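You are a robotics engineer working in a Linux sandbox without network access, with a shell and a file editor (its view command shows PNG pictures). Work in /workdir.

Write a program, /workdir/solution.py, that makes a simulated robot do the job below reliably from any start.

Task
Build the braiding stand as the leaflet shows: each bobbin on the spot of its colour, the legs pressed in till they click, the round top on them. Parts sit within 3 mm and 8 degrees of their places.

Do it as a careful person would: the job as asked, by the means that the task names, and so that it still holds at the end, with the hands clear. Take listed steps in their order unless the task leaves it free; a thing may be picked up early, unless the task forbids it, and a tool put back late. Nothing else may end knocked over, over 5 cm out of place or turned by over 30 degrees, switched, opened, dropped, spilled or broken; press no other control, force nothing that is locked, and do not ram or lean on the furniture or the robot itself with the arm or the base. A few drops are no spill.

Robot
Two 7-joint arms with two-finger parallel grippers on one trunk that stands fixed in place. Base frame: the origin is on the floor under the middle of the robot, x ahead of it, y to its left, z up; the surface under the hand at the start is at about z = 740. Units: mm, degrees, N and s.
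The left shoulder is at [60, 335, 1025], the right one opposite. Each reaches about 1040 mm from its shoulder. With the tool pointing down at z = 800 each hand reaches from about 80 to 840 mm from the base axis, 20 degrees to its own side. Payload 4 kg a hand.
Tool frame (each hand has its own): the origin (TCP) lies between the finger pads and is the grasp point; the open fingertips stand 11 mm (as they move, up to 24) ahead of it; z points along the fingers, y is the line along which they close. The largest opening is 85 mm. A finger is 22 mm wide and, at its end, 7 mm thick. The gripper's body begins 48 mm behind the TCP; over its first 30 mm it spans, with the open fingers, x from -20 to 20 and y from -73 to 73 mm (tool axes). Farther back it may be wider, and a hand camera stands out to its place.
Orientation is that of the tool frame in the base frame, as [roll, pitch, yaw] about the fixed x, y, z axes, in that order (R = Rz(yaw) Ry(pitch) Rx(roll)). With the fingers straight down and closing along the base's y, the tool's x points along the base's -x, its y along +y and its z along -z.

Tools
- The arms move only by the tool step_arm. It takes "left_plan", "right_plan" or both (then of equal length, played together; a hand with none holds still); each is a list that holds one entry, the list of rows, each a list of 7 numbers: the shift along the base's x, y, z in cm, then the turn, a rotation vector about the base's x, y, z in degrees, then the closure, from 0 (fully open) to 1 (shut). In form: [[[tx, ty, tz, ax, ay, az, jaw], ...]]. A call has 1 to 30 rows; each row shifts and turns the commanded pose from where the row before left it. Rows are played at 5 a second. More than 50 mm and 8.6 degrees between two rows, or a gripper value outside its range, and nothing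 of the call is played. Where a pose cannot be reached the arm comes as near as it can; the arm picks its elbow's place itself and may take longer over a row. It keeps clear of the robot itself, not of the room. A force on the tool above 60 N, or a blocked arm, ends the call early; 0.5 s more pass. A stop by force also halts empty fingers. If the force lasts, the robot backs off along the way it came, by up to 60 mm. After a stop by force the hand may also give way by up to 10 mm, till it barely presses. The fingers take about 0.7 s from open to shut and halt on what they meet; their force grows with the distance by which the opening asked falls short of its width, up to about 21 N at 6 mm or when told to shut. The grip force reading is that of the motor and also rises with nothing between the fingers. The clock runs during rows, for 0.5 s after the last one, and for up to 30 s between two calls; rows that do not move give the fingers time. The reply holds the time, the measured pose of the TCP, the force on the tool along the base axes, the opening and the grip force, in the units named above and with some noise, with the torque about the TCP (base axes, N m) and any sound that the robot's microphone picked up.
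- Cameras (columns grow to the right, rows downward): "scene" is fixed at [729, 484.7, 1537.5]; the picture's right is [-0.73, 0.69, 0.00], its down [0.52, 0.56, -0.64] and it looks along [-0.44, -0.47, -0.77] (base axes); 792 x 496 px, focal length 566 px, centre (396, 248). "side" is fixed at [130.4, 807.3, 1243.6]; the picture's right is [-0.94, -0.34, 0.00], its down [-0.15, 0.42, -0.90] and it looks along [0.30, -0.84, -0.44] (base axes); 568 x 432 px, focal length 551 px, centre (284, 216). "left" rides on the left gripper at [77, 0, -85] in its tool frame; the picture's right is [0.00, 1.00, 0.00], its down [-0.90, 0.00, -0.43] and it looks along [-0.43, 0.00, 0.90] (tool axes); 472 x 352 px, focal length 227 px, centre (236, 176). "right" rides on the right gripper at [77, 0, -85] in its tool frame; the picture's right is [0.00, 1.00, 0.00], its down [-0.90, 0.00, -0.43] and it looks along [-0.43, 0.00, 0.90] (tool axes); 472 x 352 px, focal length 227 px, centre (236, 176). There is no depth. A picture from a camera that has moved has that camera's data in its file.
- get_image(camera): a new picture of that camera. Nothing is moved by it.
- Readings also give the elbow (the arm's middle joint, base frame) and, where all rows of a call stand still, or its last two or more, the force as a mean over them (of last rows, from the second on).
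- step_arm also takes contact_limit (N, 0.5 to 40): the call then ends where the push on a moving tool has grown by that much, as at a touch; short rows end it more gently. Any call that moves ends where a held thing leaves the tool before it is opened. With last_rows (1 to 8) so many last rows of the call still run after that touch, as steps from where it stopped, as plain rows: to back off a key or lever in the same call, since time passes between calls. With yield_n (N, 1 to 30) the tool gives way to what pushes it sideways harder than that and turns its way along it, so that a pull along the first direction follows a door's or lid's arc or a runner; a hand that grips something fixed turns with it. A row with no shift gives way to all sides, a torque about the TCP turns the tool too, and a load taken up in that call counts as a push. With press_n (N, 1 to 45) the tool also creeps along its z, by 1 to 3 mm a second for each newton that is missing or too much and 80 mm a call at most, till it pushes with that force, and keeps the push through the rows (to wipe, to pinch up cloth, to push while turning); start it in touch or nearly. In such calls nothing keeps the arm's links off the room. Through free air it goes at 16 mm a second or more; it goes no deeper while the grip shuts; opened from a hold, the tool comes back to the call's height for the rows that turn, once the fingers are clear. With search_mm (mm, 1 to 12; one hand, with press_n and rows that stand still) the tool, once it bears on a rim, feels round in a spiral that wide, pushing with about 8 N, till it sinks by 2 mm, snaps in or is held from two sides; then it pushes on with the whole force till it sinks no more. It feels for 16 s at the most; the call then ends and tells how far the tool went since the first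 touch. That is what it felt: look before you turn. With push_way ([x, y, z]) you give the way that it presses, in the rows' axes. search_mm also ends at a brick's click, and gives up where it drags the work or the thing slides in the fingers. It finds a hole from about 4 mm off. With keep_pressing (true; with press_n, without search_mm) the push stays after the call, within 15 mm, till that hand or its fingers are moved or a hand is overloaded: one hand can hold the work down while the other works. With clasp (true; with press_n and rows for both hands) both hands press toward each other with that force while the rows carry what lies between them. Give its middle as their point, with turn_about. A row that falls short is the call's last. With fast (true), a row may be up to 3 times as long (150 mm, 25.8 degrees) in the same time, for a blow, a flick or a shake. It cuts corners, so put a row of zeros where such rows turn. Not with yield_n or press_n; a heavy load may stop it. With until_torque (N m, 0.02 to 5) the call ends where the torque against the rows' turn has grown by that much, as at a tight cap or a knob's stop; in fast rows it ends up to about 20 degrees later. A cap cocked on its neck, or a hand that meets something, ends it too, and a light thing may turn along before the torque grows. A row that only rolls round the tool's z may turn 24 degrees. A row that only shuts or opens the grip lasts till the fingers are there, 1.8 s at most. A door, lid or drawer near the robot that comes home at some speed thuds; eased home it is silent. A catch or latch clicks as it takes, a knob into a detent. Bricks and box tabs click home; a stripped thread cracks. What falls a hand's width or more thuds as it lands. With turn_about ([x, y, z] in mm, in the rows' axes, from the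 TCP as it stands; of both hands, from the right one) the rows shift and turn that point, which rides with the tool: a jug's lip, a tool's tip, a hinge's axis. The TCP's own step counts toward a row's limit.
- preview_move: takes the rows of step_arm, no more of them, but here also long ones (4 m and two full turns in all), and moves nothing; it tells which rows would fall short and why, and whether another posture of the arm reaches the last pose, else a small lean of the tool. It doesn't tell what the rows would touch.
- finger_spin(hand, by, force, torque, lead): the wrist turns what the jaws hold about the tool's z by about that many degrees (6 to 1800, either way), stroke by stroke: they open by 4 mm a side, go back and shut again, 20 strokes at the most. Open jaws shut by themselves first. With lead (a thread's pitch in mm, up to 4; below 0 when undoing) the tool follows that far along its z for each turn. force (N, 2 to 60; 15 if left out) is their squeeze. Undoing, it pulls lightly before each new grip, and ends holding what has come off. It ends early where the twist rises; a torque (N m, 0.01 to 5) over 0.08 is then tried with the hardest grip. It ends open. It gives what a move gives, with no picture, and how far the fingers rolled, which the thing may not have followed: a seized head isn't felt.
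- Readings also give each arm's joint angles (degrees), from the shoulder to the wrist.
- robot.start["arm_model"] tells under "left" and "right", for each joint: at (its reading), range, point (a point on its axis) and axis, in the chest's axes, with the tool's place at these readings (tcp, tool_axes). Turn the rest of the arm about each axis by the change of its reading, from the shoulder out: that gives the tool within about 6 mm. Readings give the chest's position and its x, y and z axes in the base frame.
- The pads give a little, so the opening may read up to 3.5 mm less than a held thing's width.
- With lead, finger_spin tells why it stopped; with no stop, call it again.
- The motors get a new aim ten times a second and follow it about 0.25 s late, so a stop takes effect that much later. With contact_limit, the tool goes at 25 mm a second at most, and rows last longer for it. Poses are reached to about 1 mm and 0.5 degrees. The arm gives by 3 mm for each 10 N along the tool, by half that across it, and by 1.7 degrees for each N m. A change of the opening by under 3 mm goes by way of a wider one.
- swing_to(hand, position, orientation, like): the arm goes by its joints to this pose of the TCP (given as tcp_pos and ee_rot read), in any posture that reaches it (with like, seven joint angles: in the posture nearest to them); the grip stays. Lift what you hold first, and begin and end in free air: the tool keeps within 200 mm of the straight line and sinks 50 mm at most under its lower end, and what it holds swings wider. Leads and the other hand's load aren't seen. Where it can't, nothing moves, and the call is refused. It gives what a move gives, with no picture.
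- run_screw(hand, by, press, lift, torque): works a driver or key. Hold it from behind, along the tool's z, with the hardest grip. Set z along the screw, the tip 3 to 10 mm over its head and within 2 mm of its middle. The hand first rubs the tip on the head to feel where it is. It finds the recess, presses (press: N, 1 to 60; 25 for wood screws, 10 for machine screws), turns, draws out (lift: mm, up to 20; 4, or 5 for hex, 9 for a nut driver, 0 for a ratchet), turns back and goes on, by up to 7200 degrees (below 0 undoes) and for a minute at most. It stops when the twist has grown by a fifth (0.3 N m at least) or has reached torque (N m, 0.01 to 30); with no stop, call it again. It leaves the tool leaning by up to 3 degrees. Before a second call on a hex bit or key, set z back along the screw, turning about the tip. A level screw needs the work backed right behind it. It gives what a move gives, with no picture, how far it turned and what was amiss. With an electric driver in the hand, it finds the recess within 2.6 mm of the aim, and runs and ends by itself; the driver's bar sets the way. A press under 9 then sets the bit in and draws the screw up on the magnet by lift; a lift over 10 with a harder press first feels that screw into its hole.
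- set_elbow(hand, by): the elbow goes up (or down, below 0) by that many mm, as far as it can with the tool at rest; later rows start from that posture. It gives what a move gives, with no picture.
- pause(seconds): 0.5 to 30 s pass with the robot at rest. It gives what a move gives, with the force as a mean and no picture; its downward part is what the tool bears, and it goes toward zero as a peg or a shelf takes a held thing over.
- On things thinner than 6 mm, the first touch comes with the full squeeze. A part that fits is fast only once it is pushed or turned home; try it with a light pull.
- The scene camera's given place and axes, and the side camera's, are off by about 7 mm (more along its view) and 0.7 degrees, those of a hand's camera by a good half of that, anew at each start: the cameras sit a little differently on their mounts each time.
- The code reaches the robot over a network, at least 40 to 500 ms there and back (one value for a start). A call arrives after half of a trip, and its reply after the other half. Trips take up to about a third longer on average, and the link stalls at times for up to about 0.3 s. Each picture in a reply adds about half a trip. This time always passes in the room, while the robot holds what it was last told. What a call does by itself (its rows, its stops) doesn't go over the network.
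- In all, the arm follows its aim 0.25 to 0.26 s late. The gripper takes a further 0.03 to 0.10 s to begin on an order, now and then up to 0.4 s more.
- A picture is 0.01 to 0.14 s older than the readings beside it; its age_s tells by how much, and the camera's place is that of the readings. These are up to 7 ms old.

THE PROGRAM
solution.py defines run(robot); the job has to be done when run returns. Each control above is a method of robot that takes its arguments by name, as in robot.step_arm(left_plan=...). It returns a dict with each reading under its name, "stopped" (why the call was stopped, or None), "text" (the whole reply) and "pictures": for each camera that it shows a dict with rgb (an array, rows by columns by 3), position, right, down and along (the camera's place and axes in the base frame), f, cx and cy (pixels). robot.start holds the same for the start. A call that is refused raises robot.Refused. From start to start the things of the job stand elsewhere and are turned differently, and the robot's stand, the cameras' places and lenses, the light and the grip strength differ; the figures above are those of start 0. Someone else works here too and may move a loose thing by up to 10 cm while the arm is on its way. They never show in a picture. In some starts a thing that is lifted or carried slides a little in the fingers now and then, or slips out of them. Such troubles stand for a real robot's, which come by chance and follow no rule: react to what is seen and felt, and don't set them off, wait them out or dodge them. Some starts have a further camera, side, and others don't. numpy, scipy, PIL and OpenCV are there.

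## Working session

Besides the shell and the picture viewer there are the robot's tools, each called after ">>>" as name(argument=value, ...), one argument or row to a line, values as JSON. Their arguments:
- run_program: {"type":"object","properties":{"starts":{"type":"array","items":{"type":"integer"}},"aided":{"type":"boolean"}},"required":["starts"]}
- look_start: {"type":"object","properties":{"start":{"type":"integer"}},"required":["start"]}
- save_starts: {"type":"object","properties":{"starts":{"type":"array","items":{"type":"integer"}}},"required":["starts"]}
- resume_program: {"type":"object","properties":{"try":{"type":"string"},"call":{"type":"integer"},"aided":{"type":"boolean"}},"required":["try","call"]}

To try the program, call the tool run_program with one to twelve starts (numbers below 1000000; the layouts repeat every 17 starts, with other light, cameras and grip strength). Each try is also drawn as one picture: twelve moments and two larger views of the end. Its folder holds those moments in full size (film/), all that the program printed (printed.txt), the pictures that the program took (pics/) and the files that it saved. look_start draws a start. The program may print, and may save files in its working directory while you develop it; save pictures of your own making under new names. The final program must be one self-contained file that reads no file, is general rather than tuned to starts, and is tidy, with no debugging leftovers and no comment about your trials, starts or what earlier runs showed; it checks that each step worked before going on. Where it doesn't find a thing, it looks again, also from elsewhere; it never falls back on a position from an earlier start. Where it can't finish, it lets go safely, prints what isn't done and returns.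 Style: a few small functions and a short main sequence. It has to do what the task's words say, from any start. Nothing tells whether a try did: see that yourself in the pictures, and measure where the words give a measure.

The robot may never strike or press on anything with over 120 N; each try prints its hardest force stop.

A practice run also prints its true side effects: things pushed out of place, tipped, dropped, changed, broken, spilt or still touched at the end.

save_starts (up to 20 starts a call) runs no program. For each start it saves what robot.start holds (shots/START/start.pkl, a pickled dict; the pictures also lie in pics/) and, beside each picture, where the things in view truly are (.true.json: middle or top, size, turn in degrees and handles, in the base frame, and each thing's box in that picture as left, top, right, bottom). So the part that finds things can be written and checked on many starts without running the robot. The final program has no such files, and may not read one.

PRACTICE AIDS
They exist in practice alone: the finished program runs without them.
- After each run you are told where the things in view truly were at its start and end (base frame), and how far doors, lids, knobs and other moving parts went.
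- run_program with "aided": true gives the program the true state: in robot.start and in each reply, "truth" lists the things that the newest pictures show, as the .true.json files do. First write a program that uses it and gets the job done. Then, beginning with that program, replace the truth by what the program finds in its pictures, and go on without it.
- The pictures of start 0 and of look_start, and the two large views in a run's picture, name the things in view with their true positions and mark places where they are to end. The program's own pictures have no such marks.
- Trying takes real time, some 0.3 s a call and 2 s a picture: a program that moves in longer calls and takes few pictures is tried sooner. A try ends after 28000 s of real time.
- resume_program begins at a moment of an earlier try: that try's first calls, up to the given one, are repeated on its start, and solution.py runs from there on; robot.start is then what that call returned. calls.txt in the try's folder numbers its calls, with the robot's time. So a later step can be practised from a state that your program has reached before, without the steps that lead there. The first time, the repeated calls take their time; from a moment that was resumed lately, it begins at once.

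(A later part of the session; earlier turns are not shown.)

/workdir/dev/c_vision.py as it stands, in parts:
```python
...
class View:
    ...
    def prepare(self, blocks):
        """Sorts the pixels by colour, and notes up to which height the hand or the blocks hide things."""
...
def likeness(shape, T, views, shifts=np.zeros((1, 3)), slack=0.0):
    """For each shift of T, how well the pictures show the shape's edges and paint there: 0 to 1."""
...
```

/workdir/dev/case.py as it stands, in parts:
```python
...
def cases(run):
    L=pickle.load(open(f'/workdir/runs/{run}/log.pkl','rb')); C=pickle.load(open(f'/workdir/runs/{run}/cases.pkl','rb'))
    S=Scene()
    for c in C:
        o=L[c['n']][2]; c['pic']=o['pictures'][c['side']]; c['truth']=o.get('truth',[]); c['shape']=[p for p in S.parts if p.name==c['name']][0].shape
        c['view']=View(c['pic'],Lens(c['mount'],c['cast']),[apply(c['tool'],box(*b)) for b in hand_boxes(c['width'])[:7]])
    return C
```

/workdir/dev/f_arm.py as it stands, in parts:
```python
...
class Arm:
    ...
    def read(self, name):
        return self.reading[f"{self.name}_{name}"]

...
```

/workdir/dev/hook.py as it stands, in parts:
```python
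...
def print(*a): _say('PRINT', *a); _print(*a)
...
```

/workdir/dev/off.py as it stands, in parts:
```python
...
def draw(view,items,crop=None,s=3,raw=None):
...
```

```bash
cd /workdir && cat dev/hook.py dev/calls.py dev/case.py dev/off.py dev/see.py dev/slides.py; ls runs/015_start24; grep -n -E "SWING|REFUSED" runs/015_start*/trace.txt | cut -c1-220 | head -40
```

```text
# ---- development hook: records every call, traces the steps
import pickle as _pickle, traceback as _tb, time as _time
np.set_printoptions(suppress=True, linewidth=200, precision=1)
_S = {'truth': {}, 'n': 0, 't': 0, 'pics': 0}
_trace = []
_print = print
def _say(*a): _trace.append(' '.join(map(str, (f"[{_S['n']} {_S['t']:.0f}s p{_S['pics']}]", *a))))
def print(*a): _say('PRINT', *a); _print(*a)
class _Spy:
    def __init__(s, robot):
        s._r, s.start, s.Refused = robot, robot.start, robot.Refused
        s.log = [('start', {}, robot.start)]
    def __getattr__(s, name):
        def call(**kw):
            try: out = getattr(s._r, name)(**kw)
            except s.Refused as e:
                _say('REFUSED', name, e); raise
            s.log.append((name, kw, out)); _S['n'] += 1; _S['t'] = out.get('time_s', _S['t'])
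            if name == 'swing_to': _say('SWING', kw['hand'], [o[2].get(kw['hand'] + '_joint angles') for o in s.log if kw['hand'] + '_joint angles' in o[2]][-2:], out['text'][:60].replace(chr(10), ' '))
            if name == 'get_image': _S['pics'] += 1; _S['truth'] = out.get('truth', [])
            else:
                odd = [l for l in out['text'].split('\n') if any(w in l for w in ("heard", "stopped", "short", "out of reach", "felt", "search", "sank"))]
                if odd: _say('   >', ' | '.join(l.split('; the commanded')[0].replace('the force on the tool changed by as much as was asked', 'touch')[:170] for l in odd), {k: v for k, v in kw.items() if 'plan' not in k}, [out.get(k[:-4] + 'wrist_force') for k in kw if 'plan' in k])
            return out
        return call
def _err(thing):
    if thing.pose is None: return ''
    key = thing.name.split()[0]
    c = apply(thing.pose, thing.shape.middle)
    tt = [t for t in _S['truth'] if key in t['name']]
    tilt = angle(thing.pose[:3, 2], UP)
    if not tt: return f"at {c} tilt {tilt:.1f}"
    t = min(tt, key=lambda t: norm(c - t['centre']))
    return f"at {c} tilt {tilt:.1f}/{t['tilt']} err {c - t['centre']}"
def _inhand(arm):
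    c = apply(arm.load.pose, arm.load.shape.middle)
    tt = [t for t in _S['truth'] if arm.load.name.split()[0] in t['name']]
    return f"TRUE {apply(inv(arm.pose), min(tt, key=lambda t: norm(c - t['centre']))['centre'])}" if tt else ''
def _wrap(owner, name, tell):
    f = owner[name] if isinstance(owner, dict) else getattr(owner, name)
    def g(*a, **k):
        t = _time.process_time()
        r = f(*a, **k)
        m = tell(r, *a, **k)
        if m: _say(name, m, f"({_time.process_time() - t:.0f}s)" if _time.process_time() - t > 3 else '')
        return r
    owner.__setitem__(name, g) if isinstance(owner, dict) else setattr(owner, name, g)
_G = globals()
def _at(th, T): return _err(replace(th, pose=T))
_wrap(_G, 'steady', lambda r, a, b, *m: _S.update(pair=f"{a[1]:.2f}/{b[1]:.2f}{'!' if r is b else ''}"))
_wrap(Scene, 'refine', lambda r, *a: _S.update(score=r[1]))
_wrap(Scene, 'find', lambda r, s, th, v: (len(v) > 1) and f"{th.name} {r[1]:.2f} {_at(th, r[0])}")
_wrap(Scene, 'confirm', lambda r, s, th, v: f"{th.name} {r} {_S['score']:.2f} ({_S.get('pair')}) {_err(th)}")
_wrap(_G, 'tune', lambda r, arm, *a: f'{arm.name} {r}')
_wrap(_G, 'calibrate', lambda r, lens, v, b: f"{np.r_[difference(pose(), lens.mount)]} {[round(float(likeness(BASE, r, [x])[0]), 2) for x in v]} {_at(Thing('base', BASE), r)}")
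_wrap(_G, 'check_grip', lambda r, arm, **k: f"{_S['pair']} w {arm.read('gripper_width')} grip {apply(arm.grip, arm.load.shape.middle)} {_inhand(arm)} axis {np.degrees(arm.grip[:2, 2])} {_err(arm.load)} off {apply(inv(arm.scene.place_of(arm.load)), arm.load.pose[:3, 3])}")
_wrap(_G, 'choose_grasp', lambda r, part, *a, **k: f"===== {part.name} " + (f"{r[0].name} {r[1][:3, 3]} z {r[1][:3, 2] * 10} posture {np.array(posture(r[0].side, r[1]))}" if r[0] else 'NONE'))
_wrap(_G, 'insert', lambda r, arm: f"{r} short {arm.load.pose[2, 3] - arm.scene.place_of(arm.load)[2, 3]:.1f}" if arm.load else str(r))
_cases = []
_cg = check_grip
def check_grip(arm, **k):
    prior = arm.grip
    v = _cg(arm, **k)
    _cases.append(dict(n=_S['n'], first=bool(k), name=arm.load.name, side=arm.name, mount=arm.lens.mount, cast=arm.lens.cast, tool=arm.pose, width=arm.read('gripper_width'), prior=prior, grip=arm.grip, base=arm.scene.base.pose, blocks=arm.scene.blocks(arm.load, arm.scene.board, arm.scene.base)))
    return v
_run = run
def run(robot):
    spy = _Spy(robot)
    try:
        _run(spy)
    except Exception:
        print(_tb.format_exc())
    finally:
        open('trace.txt', 'w').write('\n'.join(_trace) + '\n')
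        _pickle.dump(spy.log, open('log.pkl', 'wb')); _pickle.dump(_cases, open('cases.pkl', 'wb'))
import pickle,sys,numpy as np
np.set_printoptions(suppress=True,linewidth=200,precision=1)
L=pickle.load(open(f'/workdir/runs/{sys.argv[1]}/log.pkl','rb'))
for i in range(int(sys.argv[2]),min(len(L),int(sys.argv[3])+1)):
    n,kw,o=L[i]
    if n=='step_arm':
        h=[k for k in kw if 'plan' in k][0][:-5]; r=np.array(kw[h+'_plan'][0])
        print(i,h[0],len(r),'d',r[:,:3].sum(0)*10,r[:,3:6].sum(0),'jaw',r[-1,6].round(2),{k:v for k,v in kw.items() if 'plan' not in k},'->',o[h+'_tcp_pos'],'F',o[h+'_wrist_force'],'w',o[h+'_gripper_width'],o[h+'_finger_force'],'t',o['time_s'],(o['stopped'] or '')[:70],[l for l in o['text'].split('\n') if 'heard' in l])
    elif n=='get_image': print(i,'image',[(t['name'][:9],t['centre'],t['tilt']) for t in o.get('truth',[]) if len(sys.argv)>4 and sys.argv[4] in t['name']])
    else: print(i,n,o['text'][:100])
exec(open('/workdir/dev/off.py').read())
def cases(run):
    L=pickle.load(open(f'/workdir/runs/{run}/log.pkl','rb')); C=pickle.load(open(f'/workdir/runs/{run}/cases.pkl','rb'))
    S=Scene()
    for c in C:
        o=L[c['n']][2]; c['pic']=o['pictures'][c['side']]; c['truth']=o.get('truth',[]); c['shape']=[p for p in S.parts if p.name==c['name']][0].shape
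        c['view']=View(c['pic'],Lens(c['mount'],c['cast']),[apply(c['tool'],box(*b)) for b in hand_boxes(c['width'])[:7]])
    return C
import pickle,glob,sys,time
src=''.join(open(f).read() for f in sorted(glob.glob('/workdir/dev/[a-h]_*.py')))
exec(compile(src,'sol','exec'))
np.set_printoptions(suppress=True,linewidth=200,precision=2)
sys.path.insert(0,'/workdir/dev')
from mont import montage
def load(d):
    L=pickle.load(open(d+'/log.pkl','rb'))
    T={}
    for n,kw,o in L:
        for t in o.get('truth',[]):
            k=t['name']
            if k=='stand leg': k=k+str(t['centre'][:2])
            T.setdefault(k,t)
    P={h:[o['pictures'][h] for n,kw,o in L if n=='get_image' and kw['camera']==h] for h in('left','right')}
    return L,T,P
def draw(view,items,crop=None,s=3,raw=None):
    im=np.clip(view.image[...,::-1],0,255).astype(np.uint8)
    if raw is not None: im=raw['rgb'][...,::-1].copy()
    o=np.zeros(2)
    if crop:
        sh,T=items[0]; c=view.project(apply(T,sh.middle)); o=c.round()-crop
        im=cv2.warpAffine(im,np.array([[1,0,-o[0]],[0,1,-o[1]]],float),(2*crop,2*crop))
    im=cv2.resize(im,None,fx=s,fy=s,interpolation=cv2.INTER_CUBIC)
    for sh,T in items:
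        p,_=sh.outline(apply(inv(T),view.eye))
        for u in (view.project(apply(T,p))-o+.5)*s-.5:
            if abs(u).max()<5000: cv2.circle(im,tuple(int(round(v)) for v in u),1 if s>3 else 0,(255,0,255),-1)
    return im
exec(open('/workdir/tmp/c.py').read().split("if __name__")[0])
def get(run,side,n,k=2):
    C=[c for c in cases(run) if c['side']==side];lens=Lens(C[0]['mount'],C[0]['cast'])
    P=[q for q in calviews(run,side) if q[0]<=n][-k:]
    return [View(p,lens,[apply(T,box(*b)) for b in hand_boxes(w)[:7]]) for _,p,T,w,t in P],P
import re,sys,glob,numpy as np
np.set_printoptions(suppress=True,precision=1)
for f in sorted(glob.glob(f'/workdir/runs/{sys.argv[1]}*/trace.txt')):
    prev=None;name=''
    for l in open(f):
        if '=====' in l: prev=None;name=l.split('=====')[1][:16]
        m=re.search(r'TRUE \[([^\]]*)\].*tilt ([\d.]+)/(\d+)',l)
        if m:
            v=np.array(m[1].split(),float)
            if prev is not None and np.linalg.norm(v-prev)>2.2: print(f.split('/')[-2],l.split(']')[0],name,prev,'->',v,'tilt',m[3])
            prev=v
        if 'left the tool' in l: print(f.split('/')[-2],l.split(']')[0],name,'SLIP',l.split('>')[1][:40])
calls.txt
cases.pkl
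film
film.png
log.pkl
pics
printed.txt
solution.py
trace.txt
runs/015_start18/trace.txt:55:[178 368s p65] SWING right [[9.4, 30.4, 72.0, 72.8, -28.6, 96.5, -80.4], [-29.3, 19.9, 2.2, 71.3, -0.8, 89.5, -105.5]] time_s: 368.5 left_tcp_pos: [452.2, 562.6, 1114.2] left_ee_r
runs/015_start18/trace.txt:140:[386 617s p113] SWING left [[5.3, 26.5, 61.8, 72.6, -23.2, 94.0, 132.3], [-32.3, 19.7, -1.5, 71.0, 0.2, 89.5, 111.1]] time_s: 617.2 left_tcp_pos: [450.0, 564.1, 1108.0] left_ee_r
runs/015_start20/trace.txt:3:[25 54s p8] SWING right [[-174.0, -33.4, -103.8, 70.1, -32.8, 99.3, 141.4], [-32.6, 19.2, -2.1, 71.3, 0.6, 89.6, 110.4]] time_s: 53.8 left_tcp_pos: [448.2, 561.7, 1109.6] left_ee_ro
runs/015_start20/trace.txt:38:[113 226s p34] SWING right [[6.3, 26.4, 62.6, 72.3, -23.3, 94.3, 44.8], [-29.8, 19.2, 1.2, 70.9, -0.4, 89.7, 24.0]] time_s: 225.8 left_tcp_pos: [451.2, 561.0, 1111.4] left_ee_r
runs/015_start20/trace.txt:58:[172 306s p48] SWING right [[111.1, -26.7, 120.6, 73.3, 22.5, 92.0, -82.3], [-29.1, 18.8, 3.1, 72.4, -1.2, 88.5, -63.5]] time_s: 306.2 left_tcp_pos: [451.2, 561.0, 1111.4] left_ee_r
runs/015_start23/trace.txt:129:[344 484s p90] SWING right [[5.1, 26.2, 60.8, 72.3, -22.6, 94.0, 110.7], [-32.6, 20.0, -2.9, 70.3, 1.2, 90.1, 89.0]] time_s: 484.0 left_tcp_pos: [450.0, 561.8, 1109.8] left_ee_r
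runs/015_start24/trace.txt:34:[150 359s p55] SWING left [[-68.1, 34.8, -74.1, 70.1, 33.6, 97.6, 74.7], [-32.5, 19.1, -3.1, 71.5, 1.2, 89.4, 102.0]] time_s: 358.6 left_tcp_pos: [449.7, 558.1, 1110.1] left_ee_r
runs/015_start24/trace.txt:42:[208 499s p79] SWING left [[-174.3, -32.9, -106.2, 69.6, -31.5, 98.5, 139.8], [-32.6, 19.6, -2.9, 70.9, 1.0, 89.4, 109.5]] time_s: 498.8 left_tcp_pos: [452.0, 561.3, 1109.3] left_ee_r
runs/015_start24/trace.txt:51:[246 598s p95] SWING right [[-65.6, 30.9, -65.0, 69.9, 28.0, 95.4, 86.7], [-31.8, 19.2, -2.1, 71.2, 1.0, 89.9, 109.8]] time_s: 597.6 left_tcp_pos: [450.1, 559.3, 1108.8] left_ee_r
runs/015_start24/trace.txt:62:[322 774s p127] SWING right [[-69.2, 40.9, -85.5, 69.5, 41.8, 102.5, 63.2], [-33.3, 19.5, -3.7, 71.0, 1.2, 89.6, 97.0]] time_s: 773.8 left_tcp_pos: [450.6, 560.3, 1110.0] left_ee_r
runs/015_start24/trace.txt:66:[341 820s p135] SWING left [[-67.7, 34.0, -71.8, 69.8, 32.5, 97.1, 68.8], [-32.7, 19.4, -2.8, 71.1, 1.0, 89.6, 94.9]] time_s: 819.7 left_tcp_pos: [449.2, 561.8, 1109.5] left_ee_r
runs/015_start24/trace.txt:69:[361 871s p143] SWING right [[-64.6, 30.6, -63.0, 69.5, 27.3, 95.0, 87.5], [-31.8, 19.6, -2.1, 70.7, 0.9, 89.9, 109.5]] time_s: 870.8 left_tcp_pos: [450.6, 558.9, 1108.8] left_ee_r
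runs/015_start24/trace.txt:75:[398 961s p159] SWING right [[-65.3, 31.1, -64.1, 69.7, 27.7, 95.3, 87.6], [-32.0, 19.6, -2.2, 71.1, 1.0, 89.8, 110.3]] time_s: 961.3 left_tcp_pos: [449.9, 560.9, 1110.5] left_ee_r
runs/015_start26/trace.txt:19:[50 120s p20] SWING left [[6.1, 26.0, 61.7, 72.6, -22.7, 93.9, -86.3], [-28.8, 19.1, 2.8, 71.2, -0.8, 89.6, -106.4]] time_s: 120.2 left_tcp_pos: [450.5, 560.3, 1110.9] left_ee_r
runs/015_start26/trace.txt:93:[215 326s p60] SWING left [[106.3, -43.6, 86.3, 72.7, 45.3, 105.1, 16.3], [-31.2, 19.5, -0.6, 71.1, 0.1, 89.7, 53.9]] time_s: 326.3 left_tcp_pos: [450.4, 560.5, 1108.9] left_ee_r
runs/015_start33/trace.txt:1:[12 28s p4] SWING right [[-68.3, 35.7, -75.2, 70.3, 34.7, 97.6, 62.4], [-31.9, 19.5, -1.9, 71.5, 0.5, 89.2, 91.0]] time_s: 28.5 left_tcp_pos: [449.4, 558.5, 1107.4] left_ee_ro
runs/015_start33/trace.txt:148:[400 610s p104] SWING right [[-64.6, 29.7, -61.7, 69.9, 26.0, 94.3, 82.3], [-32.0, 19.3, -2.7, 71.0, 1.2, 89.7, 103.4]] time_s: 609.6 left_tcp_pos: [450.5, 559.2, 1107.1] left_ee_r
```

```bash
cd /workdir && wc -l runs/015_start*/trace.txt; cut -c1-200 runs/015_start24/trace.txt | head -90
```

```text
   157 runs/015_start18/trace.txt
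   144 runs/015_start20/trace.txt
   137 runs/015_start23/trace.txt
    81 runs/015_start24/trace.txt
   186 runs/015_start25/trace.txt
   164 runs/015_start26/trace.txt
   105 runs/015_start31/trace.txt
   149 runs/015_start33/trace.txt
  1123 total
[21 38s p8] calibrate [ 2.4  2.6  0.  -0.2  0.2 -0. ] [0.9, 0.88, 0.91, 0.89] at [411.2 -44.8 773.3] tilt 0.2/0 err [1.2 0.2 0.3] 
[21 38s p8] tune right True 
[40 74s p16] calibrate [-0.3  2.8  1.   0.   0.3  0. ] [0.88, 0.84, 0.89, 0.86] at [409.3 -45.2 773.2] tilt 0.2/0 err [-0.7 -0.2  0.2] 
[40 74s p16] tune left True 
[40 74s p16] find board 0.60 at [387.2 -45.3 755.6] tilt 0.2/0 err [-2.8 -0.3 -0.4] 
[40 74s p16] find leaflet 0.75 at [589.2   2.7 876.2] tilt 0.0/0 err [-93.8  -6.3   3.2] 
[40 74s p16] find round top 0.76 at [ 456.4 -290.   772.2] tilt 0.6/0 err [ 1.4 -0.  -0.8] (7s)
[40 74s p16] find leg 1 0.75 at [479.2 155.1 861.1] tilt 0.1/0 err [-0.8  0.1  1.1] (3s)
[40 74s p16] find leg 2 0.74 at [409.3 155.  861.1] tilt 0.2/0 err [-0.7 -0.   1.1] 
[40 74s p16] find leg 3 0.74 at [478.9 215.2 860.8] tilt 0.1/0 err [-1.1  0.2  0.8] 
[40 74s p16] find leg 4 0.74 at [408.9 214.9 861.4] tilt 0.2/0 err [-1.1 -0.1  1.4] 
[40 74s p16] find red bobbin 0.68 at [ 379.7 -399.3  773.2] tilt 3.9/0 err [ 1.7 -0.3  2.2] (5s)
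[40 74s p16] find green bobbin 0.74 at [ 333.2 -186.2  772.1] tilt 3.6/0 err [ 1.2 -1.2  1.1] (4s)
[40 74s p16] find yellow bobbin 0.69 at [439.2 300.3 772.9] tilt 1.3/0 err [-0.8 -0.7  1.9] (6s)
[40 74s p16] find blue bobbin 0.65 at [324.1 280.5 772.6] tilt 2.8/0 err [-0.9 -0.5  1.6] (5s)
[40 74s p16] find counterweight 0.58 at [ 268.1 -141.9  776.1] tilt 1.0/0 err [ 0.1 -0.9  0.1] (5s)
[48 123s p20] calibrate [-0.8  1.4  2.1 -0.1  0.3  0.1] [0.89, 0.83, 0.88, 0.85, 0.91, 0.87, 0.93, 0.87] at [409.6 -45.5 772.7] tilt 0.1/0 err [-0.4 -0.5 -0.3] 
[48 123s p20] tune left True 
[59 151s p24] calibrate [ 2.1  1.5  0.9 -0.3  0.2  0. ] [0.9, 0.88, 0.9, 0.89, 0.94, 0.87, 0.94, 0.89] at [411.3 -44.9 773.6] tilt 0.1/0 err [1.3 0.1 0.6] 
[59 151s p24] tune right True 
[62 157s p24] choose_grasp ===== counterweight left [ 268.1 -141.9  786.7] z [  0.   0. -10.] posture [525.2  44.6 113.6] 
[68 168s p26] confirm counterweight True 0.77 (0.77/0.76) at [ 267.6 -141.4  775.5] tilt 0.4/0 err [-0.4 -0.4 -0.5] 
[72 174s p27] check_grip 0.76/0.75 w 27.9 grip [-0.4 -0.5  9.5] TRUE [-1.1 -0.1 10.2] axis [-0.1  0.1] at [ 267.3 -141.4  776.7] tilt 0.1/0 err [-0.7 -0.4  0.7] off [-144.3  -95.9  -11.9] 
[76 180s p27]    > stopped in row 6 (left hand): the held thing left the tool {} [[0.0, -0.5, 0.5]]
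[76 180s p27] PRINT Trying again: the counterweight slipped out of the fingers.
[88 206s p31] find counterweight 0.39 at [415.  203.1 789.7] tilt 124.8/0 err [ 61.  290.1  -6.3] 
[98 229s p35] find counterweight 0.09 at [406.6 217.7 796.9] tilt 4.9/0 err [ 52.6 304.7   0.9] 
[107 247s p39] find counterweight 0.22 at [471.4 144.9 789.7] tilt 6.1/0 err [117.4 231.9  -6.3] (5s)
[122 279s p43] find counterweight 0.14 at [407.  214.  793.3] tilt 9.5/0 err [ 53.  301.   -2.7] (5s)
[130 297s p47] find counterweight 0.17 at [406.7 213.  795.4] tilt 12.1/0 err [ 52.7 300.   -0.6] (7s)
[130 297s p47] PRINT Trying again: the counterweight is nowhere to be seen.
[139 325s p51] find counterweight 0.31 at [413.6 209.5 786.1] tilt 88.9/0 err [ 59.6 296.5  -9.9] 
[148 347s p55] find counterweight 0.19 at [407.2 211.7 794.3] tilt 14.8/0 err [ 53.2 298.7  -1.7] 
[150 359s p55] SWING left [[-68.1, 34.8, -74.1, 70.1, 33.6, 97.6, 74.7], [-32.5, 19.1, -3.1, 71.5, 1.2, 89.4, 102.0]] time_s: 358.6 left_tcp_pos: [449.7, 558.1, 1110.1] left_ee_r
[158 370s p59] find counterweight 0.16 at [406.9 206.9 786.5] tilt 93.1/0 err [ 52.9 293.9  -9.5] (5s)
[167 391s p63] find counterweight 0.16 at [407.4 206.1 788. ] tilt 91.3/0 err [ 53.4 293.1  -8. ] (4s)
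[167 391s p63] PRINT Trying again: the counterweight is nowhere to be seen.
[176 416s p67] find counterweight 0.28 at [407.6 204.9 788. ] tilt 90.5/0 err [ 53.6 291.9  -8. ] 
[185 438s p71] find counterweight 0.22 at [475.3 145.4 793.8] tilt 33.0/0 err [121.3 232.4  -2.2] 
[194 457s p75] find counterweight 0.25 at [479.5 219.1 794.6] tilt 8.5/0 err [125.5 306.1  -1.4] (4s)
[206 483s p79] find counterweight 0.14 at [477.2 217.5 800.3] tilt 5.0/0 err [123.2 304.5   4.3] (5s)
[208 499s p79] SWING left [[-174.3, -32.9, -106.2, 69.6, -31.5, 98.5, 139.8], [-32.6, 19.6, -2.9, 70.9, 1.0, 89.4, 109.5]] time_s: 498.8 left_tcp_pos: [452.0, 561.3, 1109.3] left_ee_r
[216 510s p83] find counterweight 0.14 at [477.8 153.2 795.4] tilt 3.4/0 err [123.8 240.2  -0.6] (8s)
[216 510s p83] PRINT Trying again: the counterweight is nowhere to be seen.
[225 539s p87] find counterweight 0.55 at [483.2 147.7 786.5] tilt 118.1/0 err [129.2 234.7  -9.5] 
[225 539s p87] choose_grasp ===== counterweight NONE 
[225 539s p87] choose_grasp ===== counterweight NONE 
[225 539s p87] PRINT Trying again: no hand can bring the counterweight to its place.
[235 564s p91] find counterweight 0.39 at [ 331.3 -122.9  768.9] tilt 108.4/0 err [-22.7 -35.9 -27.1] 
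[244 587s p95] find counterweight 0.11 at [478.1 158.  793.5] tilt 2.6/0 err [124.1 245.   -2.5] 
[246 598s p95] SWING right [[-65.6, 30.9, -65.0, 69.9, 28.0, 95.4, 86.7], [-31.8, 19.2, -2.1, 71.2, 1.0, 89.9, 109.8]] time_s: 597.6 left_tcp_pos: [450.1, 559.3, 1108.8] left_ee_r
[254 609s p99] find counterweight 0.20 at [473.6 153.1 795. ] tilt 12.7/0 err [119.6 240.1  -1. ] (3s)
[263 628s p103] find counterweight 0.12 at [479.3 153.8 790. ] tilt 5.1/0 err [125.3 240.8  -6. ] (6s)
[263 628s p103] PRINT Trying again: the counterweight is nowhere to be seen.
[272 651s p107] find counterweight 0.16 at [478.4 157.2 797. ] tilt 5.6/0 err [124.4 244.2   1. ] 
[281 669s p111] find counterweight 0.23 at [474.7 154.5 792.3] tilt 11.8/0 err [120.7 241.5  -3.7] 
[292 694s p115] find counterweight 0.16 at [477.7 157.3 796. ] tilt 3.8/0 err [123.7 244.3   0. ] (3s)
[301 713s p119] find counterweight 0.20 at [477.7 157.5 794. ] tilt 1.4/0 err [123.7 244.5  -2. ] (4s)
[301 713s p119] PRINT Trying again: the counterweight is nowhere to be seen.
[311 739s p123] find counterweight 0.41 at [ 330.4 -122.1  769.6] tilt 110.4/0 err [-23.6 -35.1 -26.4] 
[320 762s p127] find counterweight 0.20 at [407.  213.2 795.8] tilt 7.7/0 err [ 53.  300.2  -0.2] 
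[322 774s p127] SWING right [[-69.2, 40.9, -85.5, 69.5, 41.8, 102.5, 63.2], [-33.3, 19.5, -3.7, 71.0, 1.2, 89.6, 97.0]] time_s: 773.8 left_tcp_pos: [450.6, 560.3, 1110.0] left_ee_r
[330 785s p131] find counterweight 0.19 at [406.1 213.3 790.5] tilt 8.7/0 err [ 52.1 300.3  -5.5] (5s)
[339 806s p135] find counterweight 0.18 at [406.5 213.4 794.8] tilt 6.9/0 err [ 52.5 300.4  -1.2] (5s)
[339 806s p135] PRINT Trying again: the counterweight is nowhere to be seen.
[341 820s p135] SWING left [[-67.7, 34.0, -71.8, 69.8, 32.5, 97.1, 68.8], [-32.7, 19.4, -2.8, 71.1, 1.0, 89.6, 94.9]] time_s: 819.7 left_tcp_pos: [449.2, 561.8, 1109.5] left_ee_r
[350 836s p139] find counterweight 0.39 at [ 333.  -114.3  764.9] tilt 103.5/0 err [-21.  -27.3 -31.1] 
[359 860s p143] find counterweight 0.16 at [406.  216.3 793.1] tilt 5.6/0 err [ 52.  303.3  -2.9] 
[361 871s p143] SWING right [[-64.6, 30.6, -63.0, 69.5, 27.3, 95.0, 87.5], [-31.8, 19.6, -2.1, 70.7, 0.9, 89.9, 109.5]] time_s: 870.8 left_tcp_pos: [450.6, 558.9, 1108.8] left_ee_r
[369 882s p147] find counterweight 0.20 at [467.9 155.  802. ] tilt 24.7/0 err [113.9 242.    6. ] (5s)
[378 903s p151] find counterweight 0.18 at [406.6 213.5 795.6] tilt 11.7/0 err [ 52.6 300.5  -0.4] (6s)
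[378 903s p151] PRINT Trying again: the counterweight is nowhere to be seen.
[387 926s p155] find counterweight 0.44 at [ 330.7 -122.3  769. ] tilt 109.1/0 err [-23.3 -35.3 -27. ] 
[396 950s p159] find counterweight 0.18 at [406.5 214.5 795.2] tilt 9.9/0 err [ 52.5 301.5  -0.8] 
[398 961s p159] SWING right [[-65.3, 31.1, -64.1, 69.7, 27.7, 95.3, 87.6], [-32.0, 19.6, -2.2, 71.1, 1.0, 89.8, 110.3]] time_s: 961.3 left_tcp_pos: [449.9, 560.9, 1110.5] left_ee_r
[406 973s p163] find counterweight 0.14 at [405.8 197.2 786.1] tilt 93.7/0 err [ 51.8 284.2  -9.9] (4s)
[415 993s p167] find counterweight 0.20 at [406.5 214.1 795.1] tilt 10.5/0 err [ 52.5 301.1  -0.9] (4s)
[424 1017s p171] find counterweight 0.16 at [407.3 212.1 795.3] tilt 2.7/0 err [ 53.3 299.1  -0.7] (7s)
[424 1017s p171] PRINT Trying again: the counterweight is nowhere to be seen.
[424 1017s p171] PRINT Giving up: the counterweight can't be put in its place.
[425 1028s p171] PRINT Not in place: counterweight, red bobbin, green bobbin, yellow bobbin, blue bobbin, leg 2, leg 1, leg 4, leg 3, round top.
```

```bash
cd /workdir && ls runs/015_start24/pics | head -40; cut -c1-230 runs/015_start31/trace.txt | sed -n 18,105p
```

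```text
000_left.json
000_left.png
000_right.json
000_right.png
000_scene.json
000_scene.png
000_side.json
000_side.png
005_right.json
005_right.png
007_right.json
007_right.png
010_right.json
010_right.png
012_right.json
012_right.png
015_right.json
015_right.png
018_right.json
018_right.png
024_right.json
024_right.png
027_right.json
027_right.png
031_left.json
031_left.png
034_left.json
034_left.png
036_left.json
036_left.png
039_left.json
039_left.png
041_left.json
041_left.png
044_left.json
044_left.png
049_left.json
049_left.png
052_left.json
052_left.png
[46 114s p20] tune left True 
[58 139s p24] calibrate [-2.4 -1.7  5.3  0.2  0.1 -0.1] [0.89, 0.89, 0.9, 0.89, 0.91, 0.86, 0.94, 0.86] at [461.5  55.  773.7] tilt 0.1/0 err [1.5 0.  0.7] 
[58 139s p24] tune right True 
[61 145s p24] choose_grasp ===== counterweight left [ 289.1 -217.4  785.6] z [  0.   0. -10.] posture [602.2  55.4 112.5] 
[66 154s p26] confirm counterweight True 0.82 (0.82/0.83) at [ 288.2 -217.4  774.8] tilt 0.4/0 err [ 0.2 -0.4 -1.2] 
[70 160s p27] check_grip 0.75/0.79 w 27.9 grip [ 0.5 -0.3 10.4] TRUE [ 0.4 -0.   9.9] axis [ 0. -0.] at [ 287.9 -218.3  775.5] tilt 0.0/0 err [-0.1 -0.3 -0.5] off [-173.7 -273.3  -12.9] 
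[76 167s p28] check_grip 0.67/0.67 w 27.9 grip [ 0.4 -0.1 10.7] TRUE [0.5 0.1 9.9] axis [ 0. -0.] at [462.3  54.9 836.2] tilt 0.3/0 err [ 0.3 -0.1 -0.8] off [ 0.9 -0.  47.5] 
[76 167s p28] confirm base True 0.88 (0.88/0.90) at [459.6  54.6 773. ] tilt 0.1/0 err [-0.4 -0.4  0. ] 
[81 173s p29] check_grip 0.73/0.73 w 27.9 grip [ 0.3  0.  10.2] TRUE [-0.1 -0.1  9.5] axis [ 0. -0.] at [459.6  54.8 803.3] tilt 0.3/0 err [-0.4 -0.2 -0.7] off [ 0.1  0.4 15.2] 
[81 173s p29] confirm base True 0.90 (0.90/0.91) at [459.7  54.7 773. ] tilt 0.1/0 err [-0.3 -0.3 -0. ] 
[82 175s p29]    > stopped in row 1 (left hand): touch {'contact_limit': 9} [[-0.6, -0.4, 0.8]]
[82 175s p29] insert True short -0.2 
[87 180s p31] confirm counterweight True 0.76 (0.76/0.77) at [459.9  55.  786.9] tilt 1.4/0 err [-0.1 -0.  -1.1] 
[89 180s p31] choose_grasp ===== red bobbin left [ 327.7 -325.1  767.6] z [-0.  -2.6 -9.7] posture [640.   45.9  30.1] 
[95 189s p33] confirm red bobbin True 0.73 (0.73/0.66) at [ 325.3 -328.2  759.1] tilt 0.1/0 err [-0.7 -0.2  0.1] 
[99 195s p34] check_grip 0.71/0.75 w 36.1 grip [ 1.2  0.3 10.1] TRUE [1.3 0.2 9.1] axis [15.   0.4] at [ 324.9 -328.2  758. ] tilt 0.0/0 err [-0.1 -0.2 -1. ] off [ -67.2 -382.1  -32.7] 
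[104 201s p35] check_grip 0.68/0.73 w 36.1 grip [ 1.2 -0.1 10.4] TRUE [ 1.8 -0.   8.7] axis [15.   0.3] at [389.1  54.  851.3] tilt 0.3/0 err [ 0.1  0.  -1.7] off [-0.4 -0.2 60.4] 
[104 201s p35] confirm base True 0.87 (0.87/0.88) at [459.3  55.2 772.7] tilt 0.1/0 err [-0.7  0.2 -0.3] 
[108 206s p36] check_grip 0.64/0.68 w 36.1 grip [ 1.5 -0.1  9.4] TRUE [ 1.  -0.   9.2] axis [15.   0.2] at [389.7  54.6 820.9] tilt 0.4/0 err [-0.3 -0.4 -0.1] off [ 0.5 -0.4 30.3] 
[108 206s p36] confirm base True 0.88 (0.88/0.89) at [459.7  55.2 772.7] tilt 0.1/0 err [-0.3  0.2 -0.3] 
[109 209s p36]    > stopped in row 2 (left hand): touch {'contact_limit': 9} [[1.1, -0.2, -0.2]]
[109 209s p36] insert True short -0.3 
[114 213s p38] confirm red bobbin True 0.80 (0.80/0.79) at [389.9  55.7 790.5] tilt 0.3/0 err [-0.1 -0.3 -0.5] 
[118 220s p38] choose_grasp ===== green bobbin right [ 430.7 -349.   764. ] z [-0.4  7.1 -7.1] posture [449.6  58.6  19.9] 
[124 230s p40] confirm green bobbin True 0.89 (0.89/0.76) at [ 430.8 -342.2  758.4] tilt 90.4/90 err [ 1.8 -0.2  0.4] 
[128 236s p41] check_grip 0.40/0.51 w 34.9 grip [-0.2 -0.7 10.3] TRUE [-1.2 -0.2  9.8] axis [40.6  0.2] at [ 432.6 -342.4  756.9] tilt 90.0/90 err [ 0.6 -0.4 -1.1] off [ -29.8 -448.4  -14.6] 
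[130 238s p41]    > right hand would fall short: row 14, 15, 16, 17, 18, 19, 20, 21, 22, 23, 24, 25, 26, 27, 28, 29 (row 14: joint 7 at its end (1 is at the shoulder); short by 9.0 mm and 5. {} [None]
[135 248s p42] check_grip 0.33/0.59! w 34.9 grip [ 1.8  1.1 10.7] TRUE [-1.2  0.5  9.2] axis [28.7  0.2] at [458.9 127.1 854.1] tilt 14.8/0 err [-1.1  3.1  1.1] off [-2.8  6.1 64. ] 
[135 248s p42] confirm base True 0.53 (0.53/0.53) at [461.8  54.4 772.7] tilt 0.1/0 err [ 1.8 -0.6 -0.3] 
[139 253s p43] check_grip 0.58/0.62 w 34.9 grip [ 1.4  1.5 11.6] TRUE [-1.2  0.5  9.7] axis [28.8  0.2] at [462.2 125.3 817.7] tilt 0.3/15 err [-0.8  3.3 -0.3] off [ 0.9  0.9 27. ] 
[139 253s p43] confirm base True 0.81 (0.81/0.81) at [461.5  54.3 772.6] tilt 0.1/0 err [ 1.5 -0.7 -0.4] 
[141 254s p44] check_grip 0.56/0.62 w 34.9 grip [ 0.4  1.3 13.6] TRUE [-1.   0.1  9.6] axis [28.8  0.2] at [461.4 124.4 817.2] tilt 0.1/15 err [-0.6  3.4 -2.8] off [-0.   0.1 26.6] 
[141 254s p44] confirm base True 0.75 (0.75/0.79) at [461.5  54.3 772.6] tilt 0.1/0 err [ 1.5 -0.7 -0.4] 
[142 256s p44]    > stopped in row 1 (right hand): touch {'contact_limit': 9} [[-0.6, -0.1, 1.9]]
[143 274s p44] insert False short 11.8 
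[148 277s p45] check_grip 0.56/0.60 w 34.9 grip [-0.1  1.2 14.5] TRUE [-1.   0.3 10.1] axis [28.8  0.2] at [461.3 124.  851.6] tilt 0.2/15 err [-0.7  3.  -3.4] off [-0.2 -0.3 61. ] 
[148 277s p45] confirm base True 0.81 (0.81/0.81) at [462.1  54.  772.6] tilt 0.1/0 err [ 2.1 -1.  -0.4] 
[153 283s p46] check_grip 0.58/0.59 w 34.9 grip [ 0.4  1.1 13.5] TRUE [-1.1 -0.5  9.7] axis [28.8  0.1] at [461.8 124.6 820.5] tilt 0.2/15 err [-0.2  3.6 -2.5] off [-0.4  0.7 29.9] 
[153 283s p46] confirm base True 0.75 (0.75/0.79) at [462.   53.9 772.6] tilt 0.1/0 err [ 2.  -1.1 -0.4] 
[154 285s p46]    > stopped in row 2 (right hand): touch {'contact_limit': 9} [[-0.5, -1.0, 1.4]]
[155 302s p46]    > stopped in row 6 (right hand): it sank and bears again, or is held from two sides {'press_n': 8, 'push_way': [0, 0, -1], 'search_mm': 4} [[-1.0, -0.4, -1.0]]
[155 302s p46] insert False short 16.1 
[160 306s p47] check_grip 0.56/0.59 w 34.9 grip [-0.1  1.  14.4] TRUE [-0.4 -0.2 10.3] axis [28.8  0.1] at [462.9 123.6 851.6] tilt 0.2/15 err [-0.1  2.6 -3.4] off [ 0.9 -0.3 60.9] 
[160 306s p47] confirm base True 0.82 (0.82/0.82) at [462.3  53.7 772.7] tilt 0.1/0 err [ 1.3 -0.3 -0.3] 
[165 311s p48] check_grip 0.59/0.59 w 34.9 grip [ 1.6  1.3 11.1] TRUE [-1.4  0.4 10.1] axis [28.9  0.1] at [462.2 123.1 822.6] tilt 0.2/15 err [-0.8  3.1  0.6] off [-0.2 -0.6 31.9] 
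[165 311s p48] confirm base True 0.82 (0.82/0.82) at [462.4  53.7 772.7] tilt 0.1/0 err [ 1.4 -0.3 -0.3] 
[166 314s p48]    > stopped in row 1 (right hand): touch {'contact_limit': 9} [[0.1, -0.1, 0.8]]
[167 331s p48] insert False short 25.8 
[167 331s p48] PRINT Trying again: the green bobbin doesn't go into its place.
[168 332s p48]    > stopped in row 1 (right hand): touch {'contact_limit': 4} [[-0.5, 0.3, 0.4]]
[180 356s p52] find green bobbin 0.63 at [488.2  77.8 789.6] tilt 89.8/90 err [ 0.2 -0.2 -0.4] 
[180 356s p52] choose_grasp ===== green bobbin NONE 
[180 356s p52] choose_grasp ===== green bobbin NONE 
[180 356s p52] PRINT Trying again: no hand can bring the green bobbin to its place.
[188 374s p56] find green bobbin 0.66 at [488.   77.6 789.3] tilt 88.9/90 err [ 0.  -0.4 -0.7] 
[188 374s p56] choose_grasp ===== green bobbin NONE 
[188 374s p56] choose_grasp ===== green bobbin NONE 
[188 374s p56] PRINT Trying again: no hand can bring the green bobbin to its place.
[196 393s p60] find green bobbin 0.65 at [488.2  77.4 789.3] tilt 88.2/90 err [ 0.2 -0.6 -0.7] 
[196 393s p60] choose_grasp ===== green bobbin NONE 
[196 393s p60] choose_grasp ===== green bobbin NONE 
[196 393s p60] PRINT Trying again: no hand can bring the green bobbin to its place.
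[204 412s p64] find green bobbin 0.64 at [488.   77.6 789.8] tilt 88.1/90 err [ 0.  -0.4 -0.2] 
[204 412s p64] choose_grasp ===== green bobbin NONE 
[204 412s p64] choose_grasp ===== green bobbin NONE 
[204 412s p64] PRINT Trying again: no hand can bring the green bobbin to its place.
[212 432s p68] find green bobbin 0.64 at [488.2  77.5 789.3] tilt 88.7/90 err [ 0.2 -0.5 -0.7] 
[212 432s p68] choose_grasp ===== green bobbin NONE 
[212 432s p68] choose_grasp ===== green bobbin NONE 
[212 432s p68] PRINT Trying again: no hand can bring the green bobbin to its place.
[220 452s p72] find green bobbin 0.64 at [487.8  77.6 789.8] tilt 88.7/90 err [-0.2 -0.4 -0.2] 
[220 452s p72] choose_grasp ===== green bobbin NONE 
[220 452s p72] choose_grasp ===== green bobbin NONE 
[220 452s p72] PRINT Trying again: no hand can bring the green bobbin to its place.
[228 470s p76] find green bobbin 0.64 at [488.   77.5 790. ] tilt 88.5/90 err [-0.  -0.5  0. ] 
[228 470s p76] choose_grasp ===== green bobbin NONE 
[228 470s p76] choose_grasp ===== green bobbin NONE 
[228 470s p76] PRINT Trying again: no hand can bring the green bobbin to its place.
[236 489s p80] find green bobbin 0.64 at [488.   77.7 789.6] tilt 88.9/90 err [ 0.  -0.3 -0.4] 
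[236 489s p80] choose_grasp ===== green bobbin NONE 
[236 489s p80] choose_grasp ===== green bobbin NONE 
[236 489s p80] PRINT Trying again: no hand can bring the green bobbin to its place.
[244 508s p84] find green bobbin 0.62 at [487.9  77.4 789.6] tilt 88.6/90 err [-0.1 -0.6 -0.4] 
[244 508s p84] choose_grasp ===== green bobbin NONE 
[244 508s p84] choose_grasp ===== green bobbin NONE 
[244 508s p84] PRINT Trying again: no hand can bring the green bobbin to its place.
[244 508s p84] PRINT Giving up: the green bobbin can't be put in its place.
[245 516s p84] PRINT Not in place: green bobbin, yellow bobbin, blue bobbin, leg 1, leg 3, leg 2, leg 4, round top.
```

```bash
cd /workdir && python dev/calls.py 015_start24 66 80 counter; cat tmp/c.py
```

```text
66 image [('brass cou', [268.0, -141.0, 776.0], 0)]
67 l 4 d [ -1.3 -70.9 -15.2] [-0.1 -0.2 -0.1] jaw 0.51 {} -> [267.1, -141.5, 839.1] F [0.1, 0.3, -0.1] w 41.8 0.0 t 167.9  []
68 image [('brass cou', [268.0, -141.0, 776.0], 0)]
69 l 2 d [  0.5   0.1 -12.4] [ 0.3  0.  -0.1] jaw 0.51 {} -> [268.3, -140.8, 828.2] F [0.0, 0.1, 0.2] w 41.8 0.1 t 169.7  []
70 l 3 d [ -0.7  -0.6 -41.5] [-0.2 -0.2  0. ] jaw 0.51 {'contact_limit': 4} -> [266.9, -141.0, 786.3] F [-1.4, 0.1, 0.8] w 41.8 0.1 t 172.3  []
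71 l 4 d [0. 0. 0.] [0. 0. 0.] jaw 1.0 {} -> [266.9, -140.9, 786.2] F [-0.2, -0.2, 0.6] w 27.9 36.7 t 174.2  []
72 image [('brass cou', [268.0, -141.0, 776.0], 0)]
73 l 3 d [ 0.  0. 45.] [0. 0. 0.] jaw 1.0 {} -> [268.3, -140.6, 832.0] F [-0.5, 0.3, -0.8] w 27.9 37.0 t 176.2  []
74 preview_move every row is in reach
75 l 2 d [ 0.  0. 28.] [0. 0. 0.] jaw 1.0 {} -> [267.7, -140.4, 859.3] F [-0.5, -0.1, -2.5] w 27.9 36.8 t 177.6  []
76 l 6 d [143.   95.7   0.7] [-0.1  0.1 30.2] jaw 1.0 {} -> [411.7, -45.3, 860.3] F [0.0, -0.5, 0.5] w 0.2 28.6 t 180.1 stopped in row 6 (left hand): the held thing left the tool; the comman []
77 l 4 d [0. 0. 0.] [0. 0. 0.] jaw 0.83 {} -> [411.7, -45.4, 860.4] F [-0.1, 0.6, -0.7] w 13.9 0.0 t 181.8  []
78 l 3 d [ 0.  0. 65.] [0. 0. 0.] jaw 0.83 {} -> [411.3, -45.9, 927.0] F [0.8, 0.1, -0.7] w 13.9 0.1 t 183.2  []
79 l 3 d [ 0.  0. 43.] [0. 0. 0.] jaw 0.83 {} -> [413.3, -45.6, 970.3] F [-0.2, 0.2, -0.2] w 13.9 0.1 t 184.6  []
80 l 19 d [ 36.7 605.6 139.7] [-0.1  0.3 82.7] jaw 0.83 {} -> [449.0, 560.6, 1107.9] F [-0.1, -0.9, -0.4] w 13.9 0.1 t 189.2  []
exec(open('/workdir/dev/case.py').read())
def calviews(run,side):
    L=pickle.load(open(f'/workdir/runs/{run}/log.pkl','rb'))
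    out=[];last=L[0][2]
    for n,(nm,kw,o) in enumerate(L):
        if nm=='step_arm': last=o
        if nm=='get_image' and kw['camera']==side:
            T=pose(last[side+'_tcp_pos'],Rotation.from_euler('xyz',last[side+'_ee_rot'],degrees=True).as_rotvec(degrees=True))
            out.append((n,o['pictures'][side],T,last[side+'_gripper_width'],o.get('truth',[])))
    return out
if __name__=='__main__':
  for run in sys.argv[1:]:
    C=cases(run)
    for side in ('left','right'):
        cs=[c for c in C if c['side']==side]
        if not cs: continue
        lens=Lens(cs[0]['mount'].copy(),cs[0]['cast'])
        P=calviews(run,side)[4:8]
        V=[View(p,lens,[apply(T,box(*b)) for b in hand_boxes(w)[:7]]) for n,p,T,w,t in P]
        base=cs[0]['base']
        near=[c for c in cs if not c['first'] and ('bobbin' in c['name'] or 'weight' in c['name'])][:4:3]
        for c in near:
            c['view'].lens=lens; c['view'].prepare(c['blocks']+[apply(c['tool']@c['grip'],b) for b in c['shape'].blocks])
        V2=V+[c['view'] for c in near]
        m0=np.r_[difference(pose(),lens.mount)]
        def inhand():
            e=[]
            for c in cs:
                if c['shape'] in (LEG,TOP): continue
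                v=View(c['pic'],lens,c['view'].hand);v.prepare(c['blocks'])
                tt=([t for t in c['truth'] if c['name'].split()[0] in t['name']] or [None])[0]
                if not tt: continue
                T=c['tool']@c['grip'];T=moved(T,tt['centre']-apply(T,c['shape'].middle))
                T,s=search(c['shape'],[v],[T],(3,3,3),1.5,(3,3,3,1,1,1))
                e.append(c['tool'][:3,:3].T@(apply(T,c['shape'].middle)-tt['centre']))
            return np.median(e,0) if e else None
        e0=inhand()
        B=calibrate(lens,V2,[search(BASE,[v],[base],(6,6,0),3,FLAT)[0] for v in V2])
        tb=[t for t in P[0][4] if 'base' in t['name']][0]['centre']
        print(run,side,'old',m0,'inhand',e0,'\n     new',np.r_[difference(pose(),lens.mount)],'inhand',inhand(),'base err',apply(B,BASE.middle)-tb,len(near),flush=True)
```

```bash
cd /workdir && cat > tmp/v1.py <<'E'
exec(open('/workdir/dev/case.py').read())
C=[c for c in cases('015_start31') if 'green' in c['name']][:4]
ims=[]
for c in C:
    v=c['view']; v.prepare(c['blocks'])
    ims.append(draw(v,[(c['shape'],c['tool']@c['grip'])],crop=70,s=4,raw=c['pic']))
for c in C:
    v=c['view']
    T=c['tool']@C[0]['prior']
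    print(likeness(c['shape'],T,[v]), likeness(c['shape'],c['tool']@c['grip'],[v]))
    ims.append(draw(v,[(c['shape'],T)],crop=70,s=4,raw=c['pic']))
cv2.imwrite('/workdir/tmp/a.png',np.vstack([np.hstack(ims[:4]),np.hstack(ims[4:])]))
E
python tmp/v1.py
```

```text
[0.34] [0.41]
[0.32] [0.59]
[0.42] [0.58]
[0.42] [0.56]
```

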